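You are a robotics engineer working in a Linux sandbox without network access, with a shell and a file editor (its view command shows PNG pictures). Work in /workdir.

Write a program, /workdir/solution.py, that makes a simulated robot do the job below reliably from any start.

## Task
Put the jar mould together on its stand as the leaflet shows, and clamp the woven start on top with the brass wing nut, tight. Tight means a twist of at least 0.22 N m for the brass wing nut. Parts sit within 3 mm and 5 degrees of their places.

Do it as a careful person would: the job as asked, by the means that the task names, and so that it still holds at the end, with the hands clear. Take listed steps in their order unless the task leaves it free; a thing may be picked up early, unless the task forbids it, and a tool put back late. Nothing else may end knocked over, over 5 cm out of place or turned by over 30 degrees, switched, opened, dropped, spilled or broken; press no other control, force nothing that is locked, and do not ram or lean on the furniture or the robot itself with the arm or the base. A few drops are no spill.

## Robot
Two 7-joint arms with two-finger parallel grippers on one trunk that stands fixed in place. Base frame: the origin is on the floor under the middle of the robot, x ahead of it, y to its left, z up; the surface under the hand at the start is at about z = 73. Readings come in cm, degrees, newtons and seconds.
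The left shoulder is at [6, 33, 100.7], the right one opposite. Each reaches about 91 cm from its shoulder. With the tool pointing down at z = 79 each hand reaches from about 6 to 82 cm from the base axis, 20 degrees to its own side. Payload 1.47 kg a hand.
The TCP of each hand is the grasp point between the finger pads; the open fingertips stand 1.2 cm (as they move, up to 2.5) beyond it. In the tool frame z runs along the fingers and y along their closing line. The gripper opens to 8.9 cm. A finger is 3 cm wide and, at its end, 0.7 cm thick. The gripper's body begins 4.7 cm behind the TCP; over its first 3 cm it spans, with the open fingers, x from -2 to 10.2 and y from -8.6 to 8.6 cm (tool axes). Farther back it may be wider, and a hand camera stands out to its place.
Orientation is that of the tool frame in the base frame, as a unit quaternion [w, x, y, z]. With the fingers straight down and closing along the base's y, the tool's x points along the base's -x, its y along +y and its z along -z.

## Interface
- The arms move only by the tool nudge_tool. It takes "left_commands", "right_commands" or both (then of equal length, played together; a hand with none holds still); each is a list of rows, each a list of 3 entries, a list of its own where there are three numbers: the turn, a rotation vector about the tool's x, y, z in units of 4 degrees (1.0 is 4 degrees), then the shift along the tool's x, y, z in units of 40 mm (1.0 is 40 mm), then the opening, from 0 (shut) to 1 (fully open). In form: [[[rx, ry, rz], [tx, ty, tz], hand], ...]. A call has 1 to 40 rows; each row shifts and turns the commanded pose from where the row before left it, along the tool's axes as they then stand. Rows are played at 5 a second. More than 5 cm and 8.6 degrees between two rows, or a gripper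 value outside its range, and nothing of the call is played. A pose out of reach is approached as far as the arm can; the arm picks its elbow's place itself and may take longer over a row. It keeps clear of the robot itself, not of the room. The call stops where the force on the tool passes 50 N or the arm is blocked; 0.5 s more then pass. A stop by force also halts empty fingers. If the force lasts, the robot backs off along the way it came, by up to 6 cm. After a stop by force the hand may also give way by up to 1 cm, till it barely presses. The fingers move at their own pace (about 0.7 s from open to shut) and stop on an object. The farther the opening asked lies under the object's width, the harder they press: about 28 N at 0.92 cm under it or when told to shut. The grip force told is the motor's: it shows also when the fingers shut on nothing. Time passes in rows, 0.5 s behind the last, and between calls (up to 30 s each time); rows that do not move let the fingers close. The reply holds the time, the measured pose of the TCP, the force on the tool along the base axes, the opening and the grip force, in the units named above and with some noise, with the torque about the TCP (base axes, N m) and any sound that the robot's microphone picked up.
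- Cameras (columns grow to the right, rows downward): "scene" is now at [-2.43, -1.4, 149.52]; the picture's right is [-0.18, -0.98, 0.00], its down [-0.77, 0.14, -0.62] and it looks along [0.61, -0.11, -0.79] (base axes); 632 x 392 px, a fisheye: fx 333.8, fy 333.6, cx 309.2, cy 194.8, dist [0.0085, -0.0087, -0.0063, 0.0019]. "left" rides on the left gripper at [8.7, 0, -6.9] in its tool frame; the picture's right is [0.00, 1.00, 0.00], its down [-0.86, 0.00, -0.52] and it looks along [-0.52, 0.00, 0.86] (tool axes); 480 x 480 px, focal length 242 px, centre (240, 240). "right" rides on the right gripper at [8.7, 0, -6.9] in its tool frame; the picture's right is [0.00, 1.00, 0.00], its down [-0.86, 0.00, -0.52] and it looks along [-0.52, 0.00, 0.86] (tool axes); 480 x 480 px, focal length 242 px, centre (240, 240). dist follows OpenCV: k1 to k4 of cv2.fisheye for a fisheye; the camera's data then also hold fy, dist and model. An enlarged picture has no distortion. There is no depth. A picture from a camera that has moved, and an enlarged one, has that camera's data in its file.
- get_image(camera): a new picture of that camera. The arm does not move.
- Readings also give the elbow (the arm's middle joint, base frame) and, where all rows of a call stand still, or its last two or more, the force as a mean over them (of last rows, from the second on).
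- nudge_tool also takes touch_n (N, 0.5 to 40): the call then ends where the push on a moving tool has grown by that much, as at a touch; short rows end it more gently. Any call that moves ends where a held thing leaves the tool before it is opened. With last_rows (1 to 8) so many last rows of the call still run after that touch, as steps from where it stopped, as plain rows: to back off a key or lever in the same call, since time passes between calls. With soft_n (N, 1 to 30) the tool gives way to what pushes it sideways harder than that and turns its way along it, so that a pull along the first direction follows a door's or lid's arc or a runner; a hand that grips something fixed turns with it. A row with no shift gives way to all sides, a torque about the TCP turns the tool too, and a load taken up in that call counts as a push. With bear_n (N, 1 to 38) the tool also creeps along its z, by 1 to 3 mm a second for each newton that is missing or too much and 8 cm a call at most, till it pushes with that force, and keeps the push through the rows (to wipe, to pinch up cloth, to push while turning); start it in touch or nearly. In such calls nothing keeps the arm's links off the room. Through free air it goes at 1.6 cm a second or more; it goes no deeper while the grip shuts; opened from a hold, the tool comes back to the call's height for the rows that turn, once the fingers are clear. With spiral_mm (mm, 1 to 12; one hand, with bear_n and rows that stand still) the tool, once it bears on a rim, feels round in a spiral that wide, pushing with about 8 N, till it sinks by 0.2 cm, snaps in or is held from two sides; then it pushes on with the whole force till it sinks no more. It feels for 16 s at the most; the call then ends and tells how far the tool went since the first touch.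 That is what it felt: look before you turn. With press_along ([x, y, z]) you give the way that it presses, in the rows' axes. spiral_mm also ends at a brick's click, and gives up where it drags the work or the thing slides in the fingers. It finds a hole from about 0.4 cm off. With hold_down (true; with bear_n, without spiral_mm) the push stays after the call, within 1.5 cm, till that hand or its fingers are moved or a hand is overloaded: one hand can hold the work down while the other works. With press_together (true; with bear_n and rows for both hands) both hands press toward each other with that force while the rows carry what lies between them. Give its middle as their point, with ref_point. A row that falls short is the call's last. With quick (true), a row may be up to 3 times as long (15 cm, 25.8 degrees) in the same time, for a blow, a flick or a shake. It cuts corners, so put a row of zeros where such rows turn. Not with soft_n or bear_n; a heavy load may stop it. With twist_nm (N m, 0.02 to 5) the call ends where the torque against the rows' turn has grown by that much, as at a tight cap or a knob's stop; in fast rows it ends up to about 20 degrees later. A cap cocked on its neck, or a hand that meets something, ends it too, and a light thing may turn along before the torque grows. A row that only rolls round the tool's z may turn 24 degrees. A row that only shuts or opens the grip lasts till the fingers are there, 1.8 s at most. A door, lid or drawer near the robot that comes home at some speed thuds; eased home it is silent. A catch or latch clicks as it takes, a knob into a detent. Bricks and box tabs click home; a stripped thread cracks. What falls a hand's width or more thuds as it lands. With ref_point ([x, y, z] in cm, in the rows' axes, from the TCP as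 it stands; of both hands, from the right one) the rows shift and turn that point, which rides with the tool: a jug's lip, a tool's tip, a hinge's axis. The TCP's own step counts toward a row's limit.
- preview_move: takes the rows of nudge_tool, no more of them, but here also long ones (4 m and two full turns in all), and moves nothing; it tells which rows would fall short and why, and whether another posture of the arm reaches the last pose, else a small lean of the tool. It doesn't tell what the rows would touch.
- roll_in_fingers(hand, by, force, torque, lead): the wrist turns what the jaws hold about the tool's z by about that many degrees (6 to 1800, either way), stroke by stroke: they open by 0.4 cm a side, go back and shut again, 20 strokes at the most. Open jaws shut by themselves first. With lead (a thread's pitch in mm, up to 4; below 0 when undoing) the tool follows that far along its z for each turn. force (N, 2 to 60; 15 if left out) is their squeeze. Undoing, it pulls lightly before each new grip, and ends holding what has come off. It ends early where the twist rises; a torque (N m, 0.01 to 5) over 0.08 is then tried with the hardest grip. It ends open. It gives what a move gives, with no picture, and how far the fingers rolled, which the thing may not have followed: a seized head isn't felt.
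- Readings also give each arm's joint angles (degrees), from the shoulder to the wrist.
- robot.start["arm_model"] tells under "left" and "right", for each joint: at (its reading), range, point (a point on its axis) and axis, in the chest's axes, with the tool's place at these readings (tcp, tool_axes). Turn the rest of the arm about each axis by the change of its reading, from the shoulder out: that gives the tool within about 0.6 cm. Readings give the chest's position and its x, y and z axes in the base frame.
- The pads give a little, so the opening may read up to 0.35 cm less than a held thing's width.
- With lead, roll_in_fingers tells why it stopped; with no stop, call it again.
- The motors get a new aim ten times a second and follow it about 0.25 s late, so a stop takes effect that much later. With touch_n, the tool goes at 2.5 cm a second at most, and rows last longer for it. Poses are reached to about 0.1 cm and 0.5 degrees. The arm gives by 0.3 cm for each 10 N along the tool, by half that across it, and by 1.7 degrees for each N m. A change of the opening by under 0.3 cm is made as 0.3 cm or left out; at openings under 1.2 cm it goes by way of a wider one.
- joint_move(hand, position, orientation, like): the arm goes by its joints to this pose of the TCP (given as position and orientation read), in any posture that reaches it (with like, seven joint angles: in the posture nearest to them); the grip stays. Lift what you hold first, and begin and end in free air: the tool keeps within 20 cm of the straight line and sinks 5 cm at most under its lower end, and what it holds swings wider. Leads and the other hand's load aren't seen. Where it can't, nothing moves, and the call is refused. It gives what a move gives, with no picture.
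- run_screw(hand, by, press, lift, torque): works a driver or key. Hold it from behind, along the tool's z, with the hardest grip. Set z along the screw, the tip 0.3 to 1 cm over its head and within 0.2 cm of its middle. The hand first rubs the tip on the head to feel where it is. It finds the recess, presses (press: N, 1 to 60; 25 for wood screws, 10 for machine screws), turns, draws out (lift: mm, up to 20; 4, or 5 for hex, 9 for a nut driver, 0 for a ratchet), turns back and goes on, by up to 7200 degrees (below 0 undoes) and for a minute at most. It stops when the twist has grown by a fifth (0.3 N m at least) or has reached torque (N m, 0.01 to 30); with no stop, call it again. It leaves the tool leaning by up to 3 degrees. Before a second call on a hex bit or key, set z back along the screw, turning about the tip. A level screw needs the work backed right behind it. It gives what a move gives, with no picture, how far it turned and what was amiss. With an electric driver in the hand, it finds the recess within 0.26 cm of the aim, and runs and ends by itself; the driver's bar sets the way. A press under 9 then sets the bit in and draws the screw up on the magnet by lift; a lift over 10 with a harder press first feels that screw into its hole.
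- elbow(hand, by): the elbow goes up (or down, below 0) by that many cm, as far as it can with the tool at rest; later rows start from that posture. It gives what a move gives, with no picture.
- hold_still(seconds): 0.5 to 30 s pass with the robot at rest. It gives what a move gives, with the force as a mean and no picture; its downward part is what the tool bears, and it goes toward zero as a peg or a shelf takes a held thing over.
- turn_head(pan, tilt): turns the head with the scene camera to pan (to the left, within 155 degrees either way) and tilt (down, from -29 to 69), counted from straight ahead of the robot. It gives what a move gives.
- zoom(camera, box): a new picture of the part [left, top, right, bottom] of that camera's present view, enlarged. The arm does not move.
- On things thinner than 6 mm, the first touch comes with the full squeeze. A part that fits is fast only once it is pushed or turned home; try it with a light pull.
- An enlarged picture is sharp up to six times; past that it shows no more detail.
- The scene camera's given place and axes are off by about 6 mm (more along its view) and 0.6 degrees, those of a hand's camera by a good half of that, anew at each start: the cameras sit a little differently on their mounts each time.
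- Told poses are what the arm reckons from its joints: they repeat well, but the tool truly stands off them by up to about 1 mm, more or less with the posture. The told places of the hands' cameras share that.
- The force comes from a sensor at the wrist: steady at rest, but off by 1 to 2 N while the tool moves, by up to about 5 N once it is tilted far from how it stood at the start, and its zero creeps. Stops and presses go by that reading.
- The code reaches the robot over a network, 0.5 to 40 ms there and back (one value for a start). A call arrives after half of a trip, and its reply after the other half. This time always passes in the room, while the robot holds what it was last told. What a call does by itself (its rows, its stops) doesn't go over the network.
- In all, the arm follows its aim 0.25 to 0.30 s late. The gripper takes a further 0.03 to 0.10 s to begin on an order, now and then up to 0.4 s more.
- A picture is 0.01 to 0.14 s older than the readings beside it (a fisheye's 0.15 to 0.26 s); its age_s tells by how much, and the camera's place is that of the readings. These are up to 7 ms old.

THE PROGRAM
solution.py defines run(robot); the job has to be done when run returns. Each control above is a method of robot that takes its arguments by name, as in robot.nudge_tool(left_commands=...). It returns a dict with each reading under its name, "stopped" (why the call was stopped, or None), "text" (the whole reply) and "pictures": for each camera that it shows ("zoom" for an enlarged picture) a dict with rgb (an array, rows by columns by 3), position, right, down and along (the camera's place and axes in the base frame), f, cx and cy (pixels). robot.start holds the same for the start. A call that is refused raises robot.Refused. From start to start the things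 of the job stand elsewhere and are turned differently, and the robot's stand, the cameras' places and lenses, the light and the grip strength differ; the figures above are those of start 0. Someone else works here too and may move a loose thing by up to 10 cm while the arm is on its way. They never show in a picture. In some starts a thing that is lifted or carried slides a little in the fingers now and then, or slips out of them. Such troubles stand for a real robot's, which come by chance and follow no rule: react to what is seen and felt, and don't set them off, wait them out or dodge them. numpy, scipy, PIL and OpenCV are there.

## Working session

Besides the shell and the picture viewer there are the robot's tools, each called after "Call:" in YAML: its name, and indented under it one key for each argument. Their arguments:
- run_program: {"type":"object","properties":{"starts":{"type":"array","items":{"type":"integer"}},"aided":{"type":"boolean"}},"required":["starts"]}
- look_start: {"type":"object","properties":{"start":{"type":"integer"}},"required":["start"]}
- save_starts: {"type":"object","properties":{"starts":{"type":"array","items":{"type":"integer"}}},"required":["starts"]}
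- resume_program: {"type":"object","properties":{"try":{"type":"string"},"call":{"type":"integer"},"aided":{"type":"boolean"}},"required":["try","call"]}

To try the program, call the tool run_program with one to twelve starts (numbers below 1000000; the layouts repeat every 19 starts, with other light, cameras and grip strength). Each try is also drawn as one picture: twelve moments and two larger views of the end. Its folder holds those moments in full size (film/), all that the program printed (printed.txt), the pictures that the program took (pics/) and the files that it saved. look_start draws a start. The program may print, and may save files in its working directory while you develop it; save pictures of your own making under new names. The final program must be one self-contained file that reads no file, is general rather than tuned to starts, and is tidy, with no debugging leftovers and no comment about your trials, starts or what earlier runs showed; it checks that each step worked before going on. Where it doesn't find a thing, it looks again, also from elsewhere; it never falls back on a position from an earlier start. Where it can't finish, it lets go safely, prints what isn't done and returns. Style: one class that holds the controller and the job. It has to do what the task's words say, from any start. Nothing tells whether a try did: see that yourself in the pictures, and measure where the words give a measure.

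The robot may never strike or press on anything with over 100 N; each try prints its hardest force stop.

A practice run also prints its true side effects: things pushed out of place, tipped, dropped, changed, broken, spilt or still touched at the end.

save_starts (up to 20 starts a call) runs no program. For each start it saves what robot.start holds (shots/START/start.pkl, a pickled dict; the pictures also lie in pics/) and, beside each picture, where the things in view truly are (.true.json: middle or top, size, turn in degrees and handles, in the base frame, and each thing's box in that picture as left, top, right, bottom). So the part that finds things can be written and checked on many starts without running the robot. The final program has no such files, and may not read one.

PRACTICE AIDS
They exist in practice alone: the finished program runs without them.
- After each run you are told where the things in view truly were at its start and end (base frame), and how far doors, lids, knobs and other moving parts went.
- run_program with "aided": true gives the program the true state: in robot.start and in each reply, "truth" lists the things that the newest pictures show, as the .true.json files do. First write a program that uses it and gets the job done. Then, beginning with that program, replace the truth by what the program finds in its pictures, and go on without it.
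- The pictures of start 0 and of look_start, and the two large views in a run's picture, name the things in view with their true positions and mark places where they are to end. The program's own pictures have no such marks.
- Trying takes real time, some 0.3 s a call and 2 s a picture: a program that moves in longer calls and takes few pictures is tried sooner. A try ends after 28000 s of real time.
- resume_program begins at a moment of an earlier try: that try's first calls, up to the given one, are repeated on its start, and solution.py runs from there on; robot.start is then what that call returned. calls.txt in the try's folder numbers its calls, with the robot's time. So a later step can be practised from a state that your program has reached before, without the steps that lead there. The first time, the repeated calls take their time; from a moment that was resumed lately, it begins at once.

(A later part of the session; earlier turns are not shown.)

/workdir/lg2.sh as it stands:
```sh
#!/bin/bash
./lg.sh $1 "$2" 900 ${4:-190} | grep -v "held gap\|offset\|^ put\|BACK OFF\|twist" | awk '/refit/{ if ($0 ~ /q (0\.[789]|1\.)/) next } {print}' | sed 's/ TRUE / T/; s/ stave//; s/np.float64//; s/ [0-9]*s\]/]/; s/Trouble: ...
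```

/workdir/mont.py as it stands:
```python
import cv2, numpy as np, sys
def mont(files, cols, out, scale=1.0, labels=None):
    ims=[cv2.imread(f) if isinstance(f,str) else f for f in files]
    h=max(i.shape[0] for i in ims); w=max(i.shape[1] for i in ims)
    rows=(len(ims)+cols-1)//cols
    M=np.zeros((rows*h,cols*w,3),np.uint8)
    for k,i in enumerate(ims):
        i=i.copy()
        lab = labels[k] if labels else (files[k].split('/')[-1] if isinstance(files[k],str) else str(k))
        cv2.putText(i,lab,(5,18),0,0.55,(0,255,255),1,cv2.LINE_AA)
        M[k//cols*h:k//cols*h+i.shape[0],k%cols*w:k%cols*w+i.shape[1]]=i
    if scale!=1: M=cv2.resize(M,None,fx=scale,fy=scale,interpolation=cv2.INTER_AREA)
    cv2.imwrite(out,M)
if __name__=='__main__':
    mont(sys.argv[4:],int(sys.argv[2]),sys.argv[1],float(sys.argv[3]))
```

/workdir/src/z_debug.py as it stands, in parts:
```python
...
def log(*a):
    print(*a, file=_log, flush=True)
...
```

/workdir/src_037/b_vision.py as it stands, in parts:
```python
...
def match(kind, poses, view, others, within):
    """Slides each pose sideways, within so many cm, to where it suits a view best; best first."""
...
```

```bash
cd /workdir; cat > lg3.sh <<'E'
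#!/bin/bash
# lg3.sh run first_call last_call : compact log between two call numbers
awk -v a=$2 -v b=$3 '{ if (match($0,/\[[0-9]+ [0-9]+s\]/)) { n=substr($0,RSTART+1)+0 } if (n>=a && n<=b) print }' runs/$1/log.txt | grep -v "held gap\|offset\|^   put\|BACK OFF\|twist\|SOUND" | awk '/refit/{ if ($0 ~ /q (0\.[789]|1\.)/) next } {print}' | sed 's/   */ /g; s/\. /./g; s/\[ /[/g; s/ TRUE / T/; s/ stave//; s/np.float64//; s/ [0-9]*s\]/]/; s/Trouble: //; s/ depth [0-9.]*//' | cut -c1-${4:-190}
E
chmod +x lg3.sh; ./lg3.sh 039_start69 395 489 | head -40; echo; grep -n "50 N\|force on the tool passed\|SHORT" runs/039_start15/log.txt | head -5 | cut -c1-200; grep -n "^##\|FORCED" runs/039_start15/log.txt | head -40 | cut -c1-80 | grep -v slipped
```

```text
 inspect [400] narrow True d055 [0.93, 0.97] 0.93/0s from [43.-46.74.] to (42.7,-45.9,74.4) z(-0.01,1,0.01) x(0.93,0.01,0.36) T[43.2, -40.7, 74.5] yaw 0.0 tilt 90
DRAG [400] narrow (42.7,-45.9,74.4) z(-0.01,1,0.01) x(0.93,0.01,0.36) 103 ('right', (17.3), array([2.6, 14.8, 0.]), '(41.37,-50.74,77.5) z(0,0,-1) x(0,-1,0)')
 stop [404] row 10 (right change 0.0 [41.44, -50.81, 75.46]
 inspect [413] narrow True d056 [0.95, 0.98] 0.93/23s from [45.-34.74.] to (44.61,-33.04,74.41) z(-0.19,0.98,0) x(0.92,0.17,0.36) T[44.1, -27.8, 74.5] yaw 10.0 tilt 90
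PICK [414] narrow right group 4375 cost 14.8 (44.61,-33.04,74.41) z(-0.19,0.98,0) x(0.92,0.17,0.36) -> REST (54.03,-33.99,75.03) yaw-30 j [48, 2, -41]
 stop [430] row 12 (right change 3.81 [54.01 -33.95 74.94]
 not in reach right [[54.13, -33.99, 88.14, -0.15, 0.08, 40.32], [54.51, -31.87, 90.98, -0.15, 0.08, 42.19], [56.04, -23.38, 92.31, -0.15, 0.09, 49.47], [52.42, -18.98, 89.75, -0.15, 0.09, 5
 not in reach right [[54.89, -34.43, 87.73, -0.3, 0.17, 36.63], [55.27, -32.31, 90.56, -0.3, 0.17, 38.83], [56.8, -23.82, 91.89, -0.3, 0.17, 46.36], [53.19, -19.42, 89.32, -0.3, 0.17, 51.87]
 not in reach right [[53.06, -34.15, 88.03, 0.26, 0.45, 116.36], [53.38, -32.33, 90.82, 0.26, 0.45, 120.23], [54.69, -25.06, 91.96, 0.26, 0.45, 129.5], [51.36, -19.14, 89.63, 0.26, 0.46, 138
PICK [437] narrow right group 50 cost 3.7 (53.97,-34,74.87) yaw-30 -> seat (52.26,-18.89,76.47) yaw-30 j [-69, 70, 35]
 stop [453] row 4 (right changed 1.36 [52.41 -18.93 77.54]
PICK [457] narrow right group 2050 cost 3.1 (54.12,-52.97,75.03) yaw180 -> seat (45.68,-18.92,76.48) yaw-150 j [23, 27, -16]
 MOVED [468] woven jar start [34.8, -38.6, 74.4] [33.0, -38.1, 73.6] 9
FORCED DROP [468] 7 (45.7,-31.85,78.79) yaw-159
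## the narrow slipped out of the fingers.
## joint_move was refused: it found no way there; nothing moved.
## joint_move was refused: it found no way there; nothing moved.
## joint_move was refused: it found no way there; nothing moved.
## joint_move was refused: it found no way there; nothing moved.
## joint_move was refused: it found no way there; nothing moved.
## joint_move was refused: it found no way there; nothing moved.
## joint_move was refused: it found no way there; nothing moved.
## joint_move was refused: it found no way there; nothing moved.
## Not done: narrow not seen in its place, core not seen in its place, hoop not seen in its place, woven start not seen in its place, wing nut not seen in its place, wing nut not tight
END [489] cpu 250

38:     SHORT [148 360s] right (row 37: the arm would meet the robot's body; short by 0.9 cm and 2.0 degrees) [40.83, 31.03, 81.44] [113.6, 86.2, -66.6, 74.1, -14.2, 39.9, 110.3] [-1.32, -4.21, 100.59
40:     SHORT [151 363s] right (row 1: the arm would meet the robot's body; short by 0.4 cm and 0.0 degrees) [40.71, 30.99, 80.33] [113.3, 87.3, -66.3, 73.3, -14.1, 40.1, 111.2] [-1.2, -4.1, 100.01]
41:     SHORT [152 367s] right (row 8: the arm would meet the other arm; short by 0.6 cm and 0.0 degrees) [40.76, 31.01, 93.75] [117.6, 75.1, -72.0, 80.1, -14.1, 39.8, 109.3] [-2.9, -5.21, 106.61]
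42:     SHORT [153 368s] right (row 1: the arm would meet the other arm; short by 1.6 cm and 3.0 degrees) [40.74, 31.04, 93.74] [117.6, 75.2, -72.0, 80.0, -14.1, 39.8, 109.3] [-2.9, -5.21, 106.61]
43:     SHORT [154 368s] right (row 1: the arm would meet the other arm; short by 0.3 cm and 0.0 degrees) [40.74, 31.02, 93.98] [117.6, 75.0, -72.1, 80.0, -14.1, 39.9, 109.2] [-2.91, -5.21, 106.7]
9:FORCED DROP [74 185s] 1 (55.54,5,78.41) yaw-155
18:## Trouble: the left hand did not get through.
34:## Trouble: the right hand is kept from its place.
47:## Trouble: the right hand did not get through.
53:## Trouble: the right hand did not get through.
69:FORCED DROP [223 523s] 3 (52.81,12.55,78.54) z(0.1,0.03,0.99) x(-0.71,0.7,0.0
75:## Trouble: the right hand did not get through.
107:FORCED DROP [337 791s] 14 (45.84,-5.03,79.3) yaw150
125:FORCED DROP [394 915s] 19 (61.8,2.44,84.01) z(-0.16,-0.07,0.98) x(-0.5,0.87,
159:FORCED DROP [480 1098s] 22 (57.13,-20.32,79.87) z(-0.09,-0.01,1) x(0.44,-0.8
179:FORCED DROP [555 1280s] 14 (41.94,-11.19,79.35) yaw-150
186:## Trouble: the left hand did not get through.
190:## Trouble: the left hand did not get through.
195:## Trouble: the left hand did not get through.
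199:## Trouble: the left hand did not get through.
222:FORCED DROP [722 1656s] 9 (45.73,-3.49,92.32) yaw149
239:FORCED DROP [782 1790s] 15 (63.19,16.72,81.44) yaw-155
256:FORCED DROP [849 1924s] 2 (41.13,-21.86,82.85) yaw169
272:FORCED DROP [901 2021s] 17 (42.01,-25.45,82.4) yaw-172
323:## The mould is together and the wing nut is tight.
```

```bash
cd /workdir && grep "MOVED\|FORCED" runs/039_start69/log.txt | cut -c1-150; tail -14 runs/039_start69/calls.txt | cut -c1-170; grep "not in reach" runs/039_start69/log.txt | head -1 | cut -c1-500; echo; ./lg3.sh 039_start15 74 260 210| grep -v "^ SHORT.*row 1:" | head -60
```

```text
FORCED DROP [68 140s] 5 (56.43,-11.77,79.02) z(-0.07,0.06,1) x(-0.64,-0.77,0)
FORCED DROP [153 320s] 18 (52.85,-3.57,78.75) yaw89
     MOVED [208 420s] round mould core [39.4, -7.1, 78.9] [32.7, -10.9, 75.4] 90
FORCED DROP [208 420s] 10 (46.13,-11.86,79.54) yaw151
     MOVED [255 531s] round mould core [33.1, -10.5, 75.4] [36.2, -14.7, 75.4] 90
FORCED DROP [280 586s] 25 (60.86,-8.98,79.95) z(0.09,0.03,1) x(-0.14,0.99,-0.02)
FORCED DROP [364 756s] 4 (55.33,-40.07,77.9) z(-0.07,0.05,1) x(-0.85,-0.52,-0.03)
     MOVED [365 758s] woven jar start [37.9, -37.1, 75.7] [34.8, -38.6, 74.4] 24
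     MOVED [468 979s] woven jar start [34.8, -38.6, 74.4] [33.0, -38.1, 73.6] 9
FORCED DROP [468 979s] 7 (45.7,-31.85,78.79) yaw-159
467 976.1 s zoom
468 978.9 s nudge_tool
469 980.2 s nudge_tool
470 982.0 s nudge_tool
471 982.7 s nudge_tool
472 989.1 s nudge_tool
473 990.1 s nudge_tool
474 991.1 s nudge_tool
475 992.1 s nudge_tool
476 993.2 s nudge_tool
477 994.2 s nudge_tool
478 995.2 s nudge_tool
479 996.2 s nudge_tool
480 997.2 s nudge_tool
     not in reach right [[54.13, -33.99, 88.14, -0.15, 0.08, 40.32], [54.51, -31.87, 90.98, -0.15, 0.08, 42.19], [56.04, -23.38, 92.31, -0.15, 0.09, 49.47], [52.42, -18.98, 89.75, -0.15, 0.09, 55.73]]

FORCED DROP [74] 1 (55.54,5,78.41) yaw-155
## the wide slipped out of the fingers.
 inspect [90] wide True d004 [0.9, 0.95] 0.93/0s from [50.8.77.] to (50.65,8.07,76.38) z(-0.97,-0.13,-0.18) x(0.19,-0.07,-0.98) T[45.4, 7.5, 74.8] yaw -17.0 tilt 100
PICK [91] wide left group 5626 cost 8.6 (50.65,8.07,76.38) z(-0.97,-0.13,-0.18) x(0.19,-0.07,-0.98) -> seat (49.18,-10.81,76.52) yaw-90 j [73, 18, -42]
 stop [100] row 28 (left passed 7.81 [49.14 -10.86 81.2 ]
## the left hand did not get through.
SET ASIDE [100]
 stop [106] row 12 (left changed 7.81 [50.78 8.18 76.31]
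 inspect [115] wide True d008 [0.89, 0.95] 0.92/12s from [51.8.76.] to (50.75,8.13,76.38) z(-0.97,-0.13,-0.18) x(0.19,-0.08,-0.98) T[45.5, 7.5, 74.8] yaw -17.0 tilt 100
PICK [123] wide right group 5626 cost 9.6 (50.75,8.13,76.38) z(-0.97,-0.13,-0.18) x(0.19,-0.08,-0.98) -> seat (49.18,-10.81,76.52) yaw-90 j [18, -57, -30]
 stop [140] row 9 (right changed 7.75 [49.06 -10.89 77.36]
 stop [145] row 1 (right changed 7.75 [49.25 -10.8 79.39]
## the right hand is kept from its place.
SET ASIDE [145]
 stop [147] row 7 (right passed 7.64 [45.73 -10.49 84.84]
 SHORT [148] right (row 37: the arm would meet the robot's body; short by 0.9 cm and 2.0 degrees) [40.83, 31.03, 81.44] [113.6, 86.2, -66.6, 74.1, -14.2, 39.9, 110.3] [-1.32, -4.21, 100.59]
 stop [149] row 4 (right changed 7.64 [41.3 31.29 76.16]
 SHORT [152] right (row 8: the arm would meet the other arm; short by 0.6 cm and 0.0 degrees) [40.76, 31.01, 93.75] [117.6, 75.1, -72.0, 80.1, -14.1, 39.8, 109.3] [-2.9, -5.21, 106.61]
 inspect [161] wide True d014 [0.99, 0.92] 0.95/10s from [41.31.76.] to (38.93,31.63,74.52) z(-0.98,-0.2,-0.01) x(-0.01,-0.01,1) T[33.6, 30.7, 74.9] yaw -75.0 tilt 90
PICK [168] wide right group 6225 cost 6.6 (38.93,31.63,74.52) z(-0.98,-0.2,-0.01) x(-0.01,-0.01,1) -> seat (49.18,-10.81,76.52) yaw-90 j [18, -56, -29]
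## the right hand did not get through.
PICK [181] wide right group 6225 cost 8.6 (38.93,31.63,74.52) z(-0.98,-0.2,-0.01) x(-0.01,-0.01,1) -> seat (49.18,-10.81,76.52) yaw-90 j [18, -56, -29]
 SHORT [183] right (row 39: the arm would meet the other arm; short by 1.1 cm and 2.0 degrees) [28.63, 27.62, 81.69] [65.8, 38.0, 14.8, 96.9, -65.4, 47.7, -65.7] [13.79, -12.39, 120.68]
## the right hand did not get through.
PICK [194] wide right group 6225 cost 10.6 (38.93,31.63,74.52) z(-0.98,-0.2,-0.01) x(-0.01,-0.01,1) -> seat (49.18,-10.81,76.52) yaw-90 j [19, -56, -30]
 stop [209] row 10 (right change 7.81 [49.19 -10.8 77.27]
PICK [213] wide right group -49 cost 1.1 (54.11,19.42,75.09) yaw-180 -> seat (52.47,-5.1,76.54) yaw30 j [-77, 67, 81]
FORCED DROP [223] 3 (52.81,12.55,78.54) z(0.1,0.03,0.99) x(-0.71,0.7,0.05)
## the wide slipped out of the fingers.
 inspect [254] wide True d022 [0.46, 0.85] 0.59/11s 0.63/15s 0.95/11s from [56.30.73.] to (49.08,17.78,76.34) z(-0.96,0.22,-0.18) x(0.16,-0.1,-0.98) T[43.9, 18.9, 74.8] yaw -38.0 tilt 100
PICK [256] wide right group 1775 cost 13.9 (49.08,17.78,76.34) z(-0.96,0.22,-0.18) x(0.16,-0.1,-0.98) -> seat (52.47,-5.1,76.54) yaw30 j [18, -56, -29]
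 SHORT [259] right (row 9: the arm would meet the other arm; short by 0.6 cm and 8.0 degrees) [34.43, 24.77, 85.25] [64.9, 47.6, 20.6, 77.0, -63.2, 79.5, 91.4] [14.91, -9.6, 116.81]
## the right hand did not get through.
```

View /workdir/runs/039_start69/film.png

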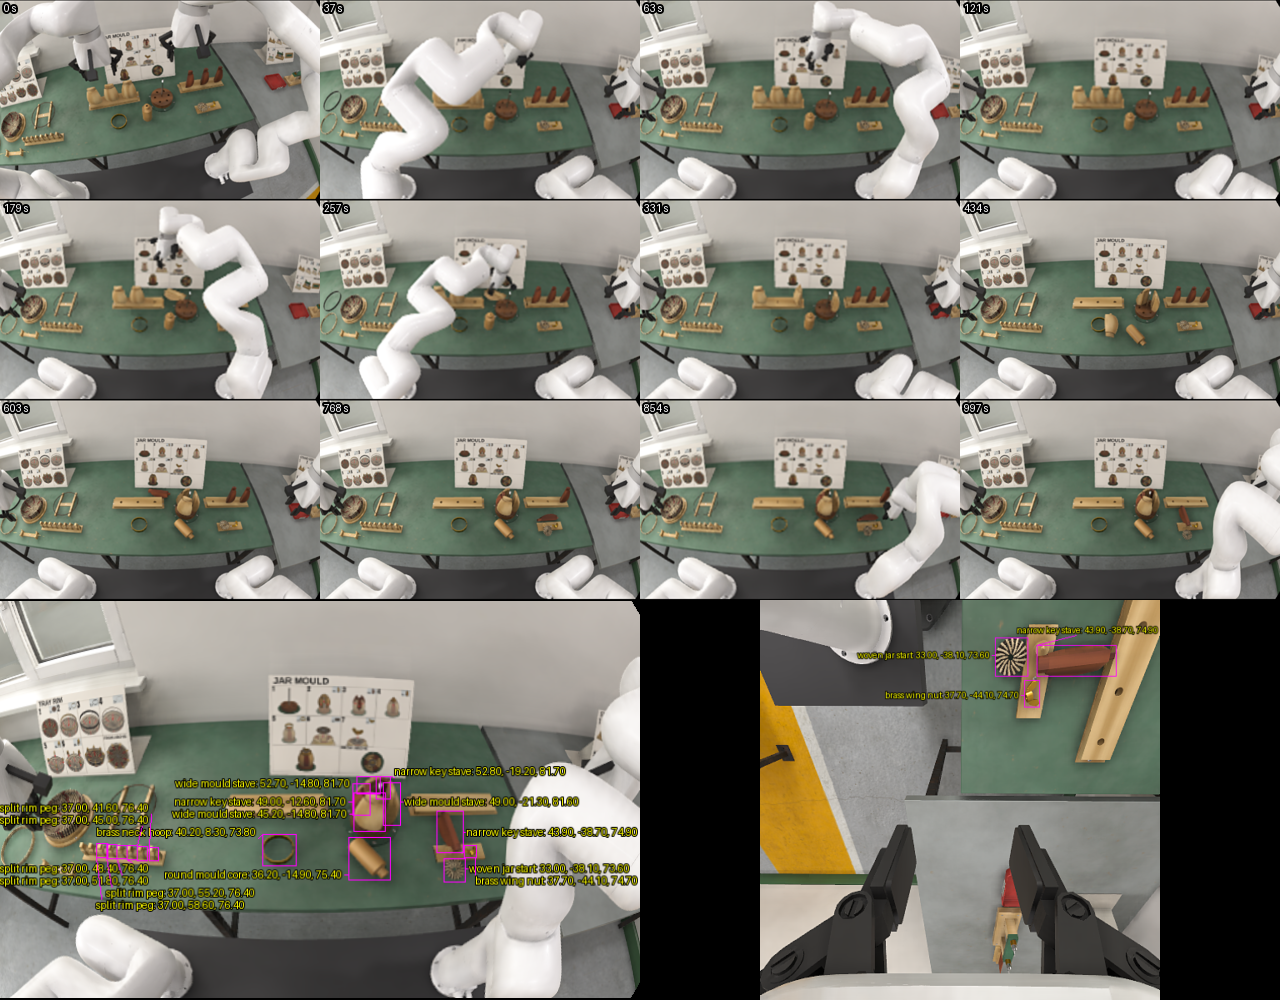

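```bash
cd /workdir && grep -n "FORCED" runs/039_start66/log.txt | tail -3 | cut -c1-140; grep FORCED runs/039_start68/log.txt | tail -1;  n=$(grep FORCED runs/039_start66/log.txt | tail -1 | sed 's/.*DROP \[//; s/ .*//'); ./lg3.sh 039_start66 $((n-20)) $((n+40)) | head; echo; n=$(grep FORCED runs/039_start64/log.txt | tail -1 | sed 's/.*DROP \[//; s/ .*//'); ./lg3.sh 039_start64 $((n-20)) $((n+330)) 200 | grep -v "^ stop" | sed 's/\[0\.[0-9]*, 0\.[0-9]*\]//; s/ from \[[^]]*\]//' | head -42
```

```text
112:FORCED DROP [425 1118s] 21 (36.12,-9.38,80.81) z(-0.08,0.12,0.99) x(-0.45,0.88,-0.14)
139:FORCED DROP [515 1329s] 33 (61.29,-21.11,79.23) yaw-30
182:FORCED DROP [648 1546s] 14 (46.61,-21.08,79.45) yaw-150
FORCED DROP [788 1767s] 22 (64,-7.11,92.58) yaw-161
 stop [634] row 9 (right changed 1.37 [57.33 -19.04 76.4 ]
PICK [638] narrow right group 151 cost 3.3 (59.04,-52.91,75.03) yaw180 -> seat (50.75,-18.81,76.47) yaw-150 j [47, 34, -34]
FORCED DROP [648] 14 (46.61,-21.08,79.45) yaw-150
## the narrow slipped out of the fingers.
## the narrow is nowhere to be seen.

PICK [338] narrow right group 50 cost 2.8 (68.89,-48.51,75.02) yaw180 -> seat (67.23,-23.88,76.46) yaw-30 j [7, 38, 9]
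FORCED DROP [346] 34 (71.19,-26.09,79.39) yaw-30
## the narrow slipped out of the fingers.
 inspect [369] narrow True d047  0.98/0s to (77.53,-31.81,74.36) z(0.39,-0.92,0) x(-0.86,-0.37,0.36) T[79.2, -36.8, 74.5] yaw -157.0 tilt 90
DRAG [369] narrow (77.53,-31.81,74.36) z(0.39,-0.92,0) x(-0.86,-0.37,0.36) 54 ('right', (21.9), array([-2.3, 12.8, 0.]), '(79.66,-42.48,77.34) z(0.24,-0.24,-0.94) x(-0.03,-0.97,0.24)')
 inspect [382] narrow True d048 [1.0, 0.93] 0.96/12s to (81.05,-24.76,74.33) z(0.11,-0.99,0) x(-0.92,-0.1,0.37) T[81.2, -30.0, 74.5] yaw -174.0 tilt 90
DRAG [382] narrow (81.05,-24.76,74.33) z(0.11,-0.99,0) x(-0.92,-0.1,0.37) 37 ('right', (21.7), array([-2.6, 14.8, 0.]), '(82.07,-40.01,77.34) z(0.34,0,-0.94) x(0,-1,0)')
 inspect [395] narrow True d049  0.97/0s to (78.94,-13.66,74.31) z(0.2,-0.98,0) x(-0.91,-0.19,0.37) T[79.5, -18.8, 74.5] yaw -168.0 tilt 90
DRAG [395] narrow (78.94,-13.66,74.31) z(0.2,-0.98,0) x(-0.91,-0.19,0.37) 22 ('right', (19.3), array([-6.9, -5.8, 0.]), '(81.19,-22.16,80.72) z(0.24,0.24,-0.94) x(0.71,-0.71,0)')
 inspect [408] narrow True d050  0.95/25s to (77.09,-18.77,74.35) z(-0.51,-0.86,0) x(-0.8,0.48,0.37) T[74.0, -22.9, 74.5] yaw 149.0 tilt 90
DRAG [408] narrow (77.09,-18.77,74.35) z(-0.51,-0.86,0) x(-0.8,0.48,0.37) 30 ('right', (17.6), array([-3., -5.2, 0.]), '(73.98,-23.86,81.52) z(0,0.34,-0.94) x(0.71,-0.66,-0.24)')
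 inspect [421] narrow True d051  0.96/24s to (77.08,-18.76,74.35) z(-0.51,-0.86,0) x(-0.8,0.48,0.36) T[74.0, -22.9, 74.5] yaw 149.0 tilt 90
DRAG [421] narrow (77.08,-18.76,74.35) z(-0.51,-0.86,0) x(-0.8,0.48,0.36) 29 ('right', (17.6), array([1.5, -2.6, 0.]), '(76.41,-20.68,80.42) z(0.24,-0.24,-0.94) x(0.71,0.71,0)')
 inspect [434] narrow True d052  0.92/18s to (77.09,-18.74,74.34) z(-0.51,-0.86,0) x(-0.8,0.47,0.37) T[74.0, -22.9, 74.5] yaw 150.0 tilt 90
DRAG [434] narrow (77.09,-18.74,74.34) z(-0.51,-0.86,0) x(-0.8,0.47,0.37) 29 ('right', (20.3), array([1., 5.9, 0.]), '(72.23,-33.08,77.49) z(0,0,-1) x(1,0,0)')
 inspect [447] narrow True d053  0.95/0s to (78.33,-15.29,74.35) z(-0.58,-0.81,0) x(-0.75,0.54,0.37) T[74.9, -19.2, 74.5] yaw 144.0 tilt 90
DRAG [447] narrow (78.33,-15.29,74.35) z(-0.58,-0.81,0) x(-0.75,0.54,0.37) 27 ('right', (20.0), array([-4.5, 7.8, 0.]), '(79.74,-21.14,77.34) z(0.24,-0.24,-0.94) x(-0.03,-0.97,0.24)')
 inspect [460] narrow True d054  0.94/0s to (71.76,-12.1,74.33) z(0.25,-0.97,0) x(-0.9,-0.24,0.37) T[72.6, -17.2, 74.5] yaw -165.0 tilt 90
DRAG [460] narrow (71.76,-12.1,74.33) z(0.25,-0.97,0) x(-0.9,-0.24,0.37) 41 ('right', (20.0), array([1., -5.9, 0.]), '(70.83,-7.24,79.5) z(0,0,-1) x(0.71,-0.71,0)')
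 inspect [473] narrow True d055  0.93/23s to (72.38,-14.93,74.34) z(0.39,-0.92,0.01) x(-0.86,-0.36,0.36) T[73.9, -19.9, 74.5] yaw -157.0 tilt 90
DRAG [473] narrow (72.38,-14.93,74.34) z(0.39,-0.92,0.01) x(-0.86,-0.36,0.36) 25 ('right', (20.0), array([-0.7, 3.9, 0.]), '(75.05,-27.04,77.34) z(0,0.34,-0.94) x(1,0,0)')
 inspect [486] narrow True d056  0.94/0s to (71.49,-12.49,74.36) z(0.49,-0.87,0) x(-0.81,-0.46,0.36) T[73.7, -17.2, 74.5] yaw -150.0 tilt 90
DRAG [486] narrow (71.49,-12.49,74.36) z(0.49,-0.87,0) x(-0.81,-0.46,0.36) 34 ('right', (20.3), array([0.7, 3.9, 0.]), '(76.01,-24.89,77.34) z(0,0.34,-0.94) x(0,-0.94,-0.34)')
 inspect [499] narrow True d057  0.96/0s to (70.26,-10.89,74.66) z(0.69,-0.73,0) x(-0.68,-0.64,0.36) T[73.5, -15.0, 74.5] yaw -136.0 tilt 90
DRAG [499] narrow (70.26,-10.89,74.66) z(0.69,-0.73,0) x(-0.68,-0.64,0.36) 56 ('right', (19.2), array([-4., 0., 0.]), '(78.44,-14.45,77.34) z(0.24,-0.24,-0.94) x(0.66,-0.66,0.34)')
 inspect [512] narrow True d058  0.98/20s to (69,-11.01,74.33) z(0.59,-0.81,0) x(-0.76,-0.54,0.36) T[71.7, -15.5, 74.5] yaw -144.0 tilt 90
DRAG [512] narrow (69,-11.01,74.33) z(0.59,-0.81,0) x(-0.76,-0.54,0.36) 12 ('right', (20.3), array([3.8, -1.4, 0.]), '(66.2,-12.74,77.34) z(0,-0.34,-0.94) x(0,0.94,-0.34)')
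 inspect [525] narrow True d059  0.92/21s to (72.4,-10.91,74.43) z(0.44,-0.9,-0.01) x(-0.84,-0.41,0.36) T[74.2, -15.7, 74.5] yaw -154.0 tilt 90
DRAG [525] narrow (72.4,-10.91,74.43) z(0.44,-0.9,-0.01) x(-0.84,-0.41,0.36) 52 ('right', (19.7), array([-4., 0., 0.]), '(76.48,-11.76,77.34) z(0.24,-0.24,-0.94) x(0.03,0.97,-0.24)')
 inspect [538] narrow True d060  0.94/0s to (69.39,-12.39,74.4) z(0.73,-0.68,-0.01) x(-0.63,-0.68,0.36) T[72.8, -16.2, 74.5] yaw -133.0 tilt 90
DRAG [538] narrow (69.39,-12.39,74.4) z(0.73,-0.68,-0.01) x(-0.63,-0.68,0.36) 48 ('right', (19.6), array([-1.7, 9.8, 0.]), '(77.46,-22.88,77.34) z(0,0.34,-0.94) x(0,-0.94,-0.34)')
 inspect [551] narrow True d061  0.93/18s to (65.08,-12.81,74.36) z(0.98,0.19,0) x(0.17,-0.92,0.36) T[70.4, -12.2, 74.5] yaw -79.0 tilt 90
DRAG [551] narrow (65.08,-12.81,74.36) z(0.98,0.19,0) x(0.17,-0.92,0.36) 50 ('right', (19.6), array([4., 0., 0.]), '(62.09,-11.5,77.34) z(0,-0.34,-0.94) x(1,0,0)')
 inspect [564] narrow True d062  0.88/19s to (68.18,-13.31,74.32) z(0.97,0.25,0) x(0.23,-0.9,0.36) T[73.4, -12.4, 74.5] yaw -75.0 tilt 90
DRAG [564] narrow (68.18,-13.31,74.32) z(0.97,0.25,0) x(0.23,-0.9,0.36) 40 ('right', (19.5), array([-1., 5.9, 0.]), '(77.12,-16.21,77.34) z(0.24,-0.24,-0.94) x(-0.03,-0.97,0.24)')
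 inspect [578] narrow True d063 [0.94, 1.0] 0.96/20s to (71.36,-16.82,74.33) z(0.4,0.91,0) x(0.85,-0.38,0.36) T[74.0, -12.1, 74.5] yaw -24.0 tilt 90
PICK [579] narrow right group 4450 cost 21.5 (71.36,-16.82,74.33) z(0.4,0.91,0) x(0.85,-0.38,0.36) -> REST (51.45,-12.07,74.34) z(-0.36,0.93,0) x(0.87,0.34,0.36) j [25, 46, -9]
PICK [596] narrow right group 4375 cost 15.9 (51.44,-12.01,74.27) z(-0.36,0.93,0) x(0.87,0.33,0.37) -> REST (68.96,-5.06,75.03) yaw-90 j [14, 13, 12]
PICK [613] narrow right group 2051 cost 3.7 (69.01,-5.05,74.89) yaw-90 -> seat (67.23,-23.88,76.46) yaw-30 j [36, 35, 0]
## the narrow slipped out of the fingers.
 inspect [650] narrow True d074 [1.0, 0.93] 0.80/14s 0.97/0s to (79.27,-11.76,74.44) z(0.08,-1,-0.01) x(-0.01,-0.01,1) T[79.7, -16.9, 74.9] yaw 63.0 tilt 90
DRAG [650] narrow (79.27,-11.76,74.44) z(0.08,-1,-0.01) x(-0.01,-0.01,1) 18 ('right', (14.2), array([-5.6, 2.1, 0.]), '(79.12,-16.4,81.19) z(0.24,-0.24,-0.94) x(-0.66,0.66,-0.34)')
```

```bash
cd /workdir && ls runs/039_start15/ | grep "^d0[01]" | tr '\n' ' '; ls runs/039_start15/film | head -14 | tr '\n' ' '; python3 mont.py v/m1.jpg 3 0.8 runs/039_start15/d006* runs/039_start15/d007* runs/039_start15/d011* runs/039_start15/d012* runs/039_start15/d013* runs/039_start15/d010*
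```

```text
d001_insp.jpg d002_wide.jpg d003_wide.jpg d004_insp.jpg d005_wide.jpg d006_wide.jpg d007_wide.jpg d008_insp.jpg d009_wide.jpg d010_wide.jpg d011_wide.jpg d012_stand.jpg d013_wide.jpg d014_insp.jpg d015_wide.jpg d016_wide.jpg d017_wide.jpg d018_stand.jpg d019_wide.jpg 00_0s.png 01_79s.png 02_189s.png 03_367s.png 04_523s.png 05_853s.png 06_1036s.png 07_1361s.png 08_1552s.png 09_1942s.png 10_2253s.png 11_2429s.png 
```

View /workdir/v/m1.jpg

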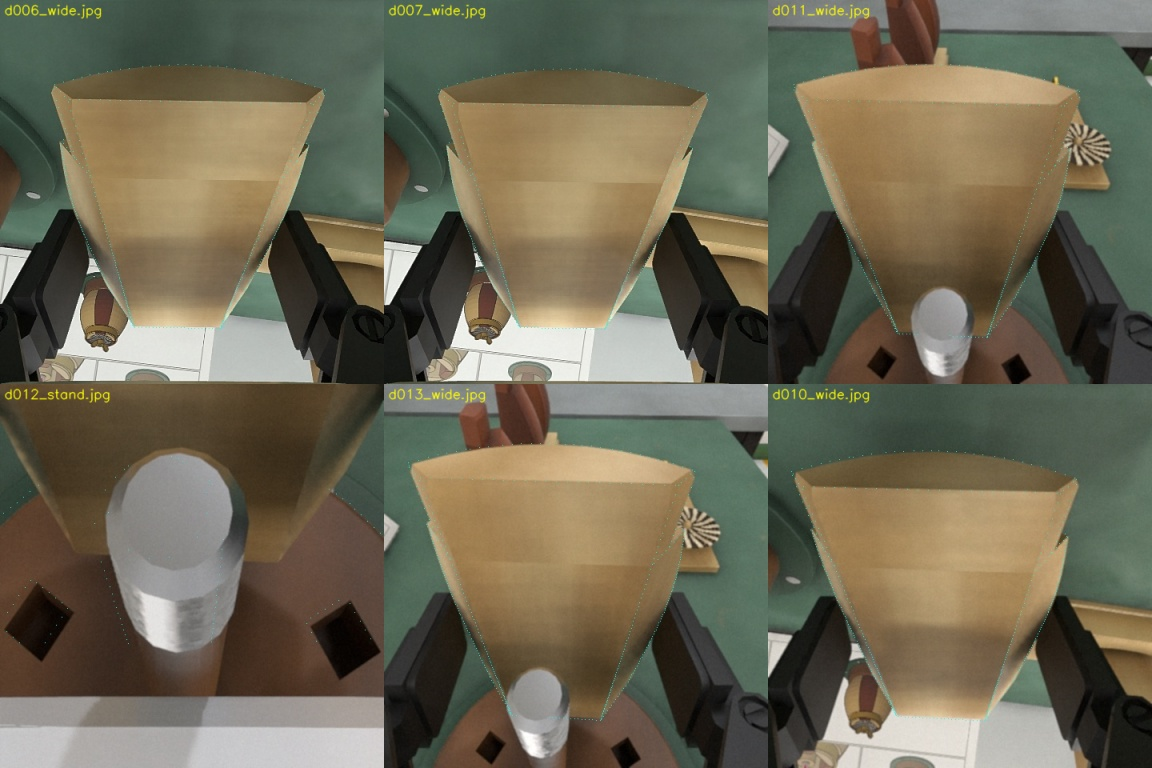

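```bash
cd /workdir && sed -n 12,36p runs/039_start15/log.txt | sed 's/   */ /g' | cut -c1-200; sed -n 1,4p runs/039_start15/log.txt | cut -c1-700 | grep stan | tr '|' '\n' | grep "core\|leaf\|hoop"
```

```text
 inspect [90 214s] wide stave True d004 [0.9, 0.95] 0.93/0s from [50. 8. 77.] to (50.65,8.07,76.38) z(-0.97,-0.13,-0.18) x(0.19,-0.07,-0.98) TRUE [45.4, 7.5, 74.8] yaw -17.0 tilt 100
PICK [91 214s] wide stave left group 5626 depth 3.05 cost 8.6 (50.65,8.07,76.38) z(-0.97,-0.13,-0.18) x(0.19,-0.07,-0.98) -> seat (49.18,-10.81,76.52) yaw-90 j [73, 18, -42]
 refit [94 225s] d005 q 0.93 d [-0. 0.04 -0.04] [ 0.2 -0.1 0.1] at [50.64 8.11 76.35] TRUE [45.4, 7.5, 74.8] yaw -17.0 tilt 100
 refit [99 231s] d006 q 0.95 d [-0.05 -0.09 -0.01] [ 0.2 0.2 -0.8] at [50.6 7.99 78.76] TRUE [45.4, 7.4, 77.3] yaw -19.0 tilt 100
 held gap 7.81 24.8
 stop [100 241s] row 28 (left passed 7.81 [ 49.14 -10.86 81.2 ]
## Trouble: the left hand did not get through.
BACK OFF [100 241s]
SET ASIDE [100 241s]
 refit [103 251s] d007 q 0.94 d [-0.01 -0.02 0.01] [0.2 0.2 0.1] at [50.58 8.07 79.31] TRUE [45.4, 7.4, 77.8] yaw -18.0 tilt 101
 stop [106 255s] row 12 (left changed 7.81 [50.78 8.18 76.31]
 put [106 255s] [ 0.14 0.07 -0.04] [0.2, 0.1, 0.2]
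 inspect [115 269s] wide stave True d008 [0.89, 0.95] 0.92/12s from [51. 8. 76.] to (50.75,8.13,76.38) z(-0.97,-0.13,-0.18) x(0.19,-0.08,-0.98) TRUE [45.5, 7.5, 74.8] yaw -17.0 tilt 100
PICK [123 293s] wide stave right group 5626 depth 3.05 cost 9.6 (50.75,8.13,76.38) z(-0.97,-0.13,-0.18) x(0.19,-0.08,-0.98) -> seat (49.18,-10.81,76.52) yaw-90 j [18, -57, -30]
 refit [126 308s] d009 q 0.95 d [-0.08 0.27 -0.04] [0.3 0.2 0.1] at [50.68 8.4 76.33] TRUE [45.5, 7.5, 74.8] yaw -17.0 tilt 100
 refit [132 315s] d010 q 0.93 d [ 0. 0.02 -0.02] [2.4 0.3 0.6] at [50.65 8.48 78.8 ] TRUE [45.5, 7.7, 77.3] yaw -11.0 tilt 100
 held gap 7.75 24.4
 refit [135 334s] d011 q 0.84 d [-0.01 0.07 -0.03] [ 0.3 -0. 0.4] at [ 49.32 -10.8 79.32] TRUE [49.3, -11.4, 84.6] yaw -90.0 tilt 0
 offset [-0.06 -0.04 -0.08] d012
 stop [140 339s] row 9 (right changed 7.75 [ 49.06 -10.89 77.36]
 refit [142 341s] d013 q 0.84 d [0.04 0.01 0.04] [ 0.3 -0.2 -0.6] at [ 49.09 -10.87 79.4 ] TRUE [49.0, -11.4, 84.7] yaw -90.0 tilt 0
 stop [145 343s] row 1 (right changed 7.75 [ 49.25 -10.8 79.39]
## Trouble: the right hand is kept from its place.
BACK OFF [145 343s]
SET ASIDE [145 343s]
 leaf [75.61, -6.88, 73.1] 
 core [35.52, 13.38, 73.08] 
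 hoop [68.47, 27.56, 73.08] 
```

```bash
cd /workdir && ./lg3.sh 039_start64 650 760 220 | sed 's/\[0\.[0-9]*, 0\.[0-9]*\]//; s/ from \[[^]]*\]//' | head -14; echo ...;  ./lg3.sh 039_start64 1700 1895 230 | sed 's/\[0\.[0-9]*, 0\.[0-9]*\]//; s/ from \[[^]]*\]//' | head -12; for s in 67 68; do grep -B3 "touch nothing" runs/039_start$s/log.txt | sed 's/   */ /g' | cut -c1-230; done; grep -B2 -A3 "no free way" runs/039_start65/log.txt | grep -v "BACK\|refit\|held gap" | sed 's/   */ /g' | cut -c1-190 | head -24
```

```text
 inspect [650] narrow True d074 [1.0, 0.93] 0.80/14s 0.97/0s to (79.27,-11.76,74.44) z(0.08,-1,-0.01) x(-0.01,-0.01,1) T[79.7, -16.9, 74.9] yaw 63.0 tilt 90
DRAG [650] narrow (79.27,-11.76,74.44) z(0.08,-1,-0.01) x(-0.01,-0.01,1) 18 ('right', (14.2), array([-5.6, 2.1, 0.]), '(79.12,-16.4,81.19) z(0.24,-0.24,-0.94) x(-0.66,0.66,-0.34)')
 stop [654] row 8 (right changed 0.0 [79.05, -16.37, 79.5]
 inspect [663] narrow True d075  0.97/9s to (79.33,-11.8,74.78) z(0.08,-1,0) x(0,0,1) T[79.7, -16.9, 74.9] yaw 95.0 tilt 90
DRAG [663] narrow (79.33,-11.8,74.78) z(0.08,-1,0) x(0,0,1) 21 ('right', (16.3), array([-3., 0., 0.]), '(79.17,-21.12,80.96) z(0.24,0.24,-0.94) x(0.71,-0.71,0)')
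 stop [667] row 11 (right change 0.0 [79.2, -21.22, 78.24]
 inspect [676] narrow True d076  0.99/16s to (79.35,-11.88,74.84) z(0.07,-1,-0.02) x(0,-0.02,1) T[79.8, -16.9, 74.9] yaw 174.0 tilt 90
DRAG [676] narrow (79.35,-11.88,74.84) z(0.07,-1,-0.02) x(0,-0.02,1) 21 ('right', (17.3), array([-5.6, 2.1, 0.]), '(79.14,-16.53,81.54) z(0.24,-0.24,-0.94) x(0.66,-0.66,0.34)')
 stop [680] row 9 (right changed 0.0 [79.17, -16.55, 79.53]
 inspect [689] narrow True d077 [1.0, 1.0] 1.00/11s to (79.57,-11.39,74.34) z(0.06,-1,0) x(-0.01,0,1) T[79.9, -16.5, 74.9] yaw 72.0 tilt 90
DRAG [689] narrow (79.57,-11.39,74.34) z(0.06,-1,0) x(-0.01,0,1) 21 ('right', (14.1), array([-9.2, 7.7, 0.]), '(77.07,-18.72,80.51) z(0.24,-0.24,-0.94) x(0.71,0.71,0)')
 stop [693] row 8 (right changed 0.0 [77.03, -18.66, 78.68]
 inspect [702] narrow True d078 [0.95, 1.0] 0.97/10s to (80.02,-11.05,74.4) z(0.03,-1,0) x(0,0,1) T[80.2, -16.2, 74.9] yaw 81.0 tilt 90
DRAG [702] narrow (80.02,-11.05,74.4) z(0.03,-1,0) x(0,0,1) 15 ('right', (17.2), array([-9.2, 7.7, 0.]), '(77.31,-18.39,80.5) z(0.24,-0.24,-0.94) x(0.71,0.71,0)')
...
DRAG [1713] narrow (82.41,-6.49,74.56) z(-0.26,-0.96,-0.02) x(-0.01,-0.01,1) 16 ('right', (41.5), array([-1.5, 2.6, 0.]), '(77.16,-13.31,80.58) z(0.34,0,-0.94) x(0,-1,0)')
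## the fingertips touch nothing at the narrow.
DRAG [1735] narrow (82.41,-6.49,74.56) z(-0.26,-0.96,-0.02) x(-0.01,-0.01,1) 16 ('right', (44.2), array([-4.6, -3.9, 0.]), '(77.94,-8.88,81.04) z(0.34,0,-0.94) x(0.66,0.71,0.24)')
 stop [1739] row 11 (right change 0.0 [77.91, -8.92, 78.19]
 inspect [1748] narrow True d150  0.96/10s to (82.2,-6.25,74.43) z(-0.17,-0.99,0) x(-0.01,0,1) T[81.4, -11.3, 74.9] yaw 81.0 tilt 90
DRAG [1748] narrow (82.2,-6.25,74.43) z(-0.17,-0.99,0) x(-0.01,0,1) 12 ('right', (83.4), array([-3., 0., 0.]), '(80.49,-14.93,80.58) z(0.34,0,-0.94) x(0,-1,0)')
 stop [1752] row 9 (right changed 0.0 [80.5, -14.92, 78.66]
 inspect [1761] narrow True d151 [1.0, 0.96] 0.98/15s to (82.24,-6.21,74.61) z(-0.17,-0.99,-0.01) x(-0.01,-0.01,1) T[81.4, -11.3, 74.9] yaw 82.0 tilt 90
DRAG [1761] narrow (82.24,-6.21,74.61) z(-0.17,-0.99,-0.01) x(-0.01,-0.01,1) 14 ('right', (65.6), array([-2.3, -1.9, 0.]), '(78.26,-8.7,81.09) z(0.34,0,-0.94) x(0,-1,0)')
 stop [1765] row 11 (right change 0.0 [78.25, -8.77, 78.55]
 inspect [1774] narrow True d152  0.98/13s to (82.28,-6.19,74.43) z(-0.17,-0.98,0) x(-0.01,0,1) T[81.4, -11.3, 74.9] yaw 164.0 tilt 90
DRAG [1774] narrow (82.28,-6.19,74.43) z(-0.17,-0.98,0) x(-0.01,0,1) 13 ('right', (36.4), array([-1.5, 2.6, 0.]), '(77.5,-13.11,80.54) z(0.34,0,-0.94) x(0,-1,0)')
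 stop [104 228s] row 7 (right changed 0.0 [65.33, -14.68, 75.82]
 inspect [113 243s] wide stave True d006 [0.96, 0.83] 0.93/0s from [ 65. -23. 76.] to (65.97,-22.8,76.12) z(-0.37,-0.92,-0.15) x(0.13,0.11,-0.98) TRUE [64.2, -27.5, 74.8] yaw 43.0 tilt 100
DRAG [113 243s] wide stave (65.97,-22.8,76.12) z(-0.37,-0.92,-0.15) x(0.13,0.11,-0.98) 11 ('right', np.float64(20.0), array([-0.5, 3. , 0. ]), '(67.56,-26.95,81.76) z(0,0,-1) x(0,-1,0)')
## Trouble: the fingertips touch nothing at the wide stave.
 stop [238 526s] row 10 (left changed 0.0 [81.68, 12.21, 80.15]
 inspect [250 562s] wide stave True d034 [0.86, 0.96] 0.66/13s 0.91/10s from [66. 14. 77.] to (78.33,10.11,76.2) z(0.83,0.54,-0.14) x(-0.09,-0.1,-0.99) TRUE [82.8, 13.1, 74.9] yaw -134.0 tilt 98
DRAG [250 562s] wide stave (78.33,10.11,76.2) z(0.83,0.54,-0.14) x(-0.09,-0.1,-0.99) 30 ('left', np.float64(17.3), array([ -6. , -10.4, 0. ]), '(79.01,15.25,81.51) z(0.24,-0.24,-0.94) x(-0.03,-0.97,0.24)')
## Trouble: the fingertips touch nothing at the wide stave.
## Trouble: there is no free way for the left hand.
SET ASIDE [497 1047s]
--
## Trouble: there is no free way for the right hand.
SET ASIDE [536 1129s]
--
## Trouble: there is no free way for the left hand.
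SET ASIDE [581 1219s]
--
## Trouble: there is no free way for the right hand.
SET ASIDE [621 1302s]
--
 stop [844 1718s] row 3 (right changed 0.0 [54.49, -37.33, 76.31]
 MOVED [845 1720s] woven jar start [43.3, -37.9, 75.9] [41.6, -40.1, 74.8] 16
## Trouble: there is no free way for the right hand.
 inspect [861 1747s] wing nut True d131 [0.94, 0.89] 0.96/11s from [ 43. -46. 74.] to (43.24,-46.12,73.8) yaw21 TRUE [43.3, -46.0, 75.0] yaw -159.0 tilt 0
 inspect [867 1765s] narrow stave True d132 [1.0, 0.94] 0.97/16s from [ 54. -33. 75.] to (47.98,-33.92,76.34) z(-0.03,-0.98,-0.18) x(-0.03,0.18,-0.98) TRUE [47.8, -38.9, 74.8] yaw 102.0 tilt
```

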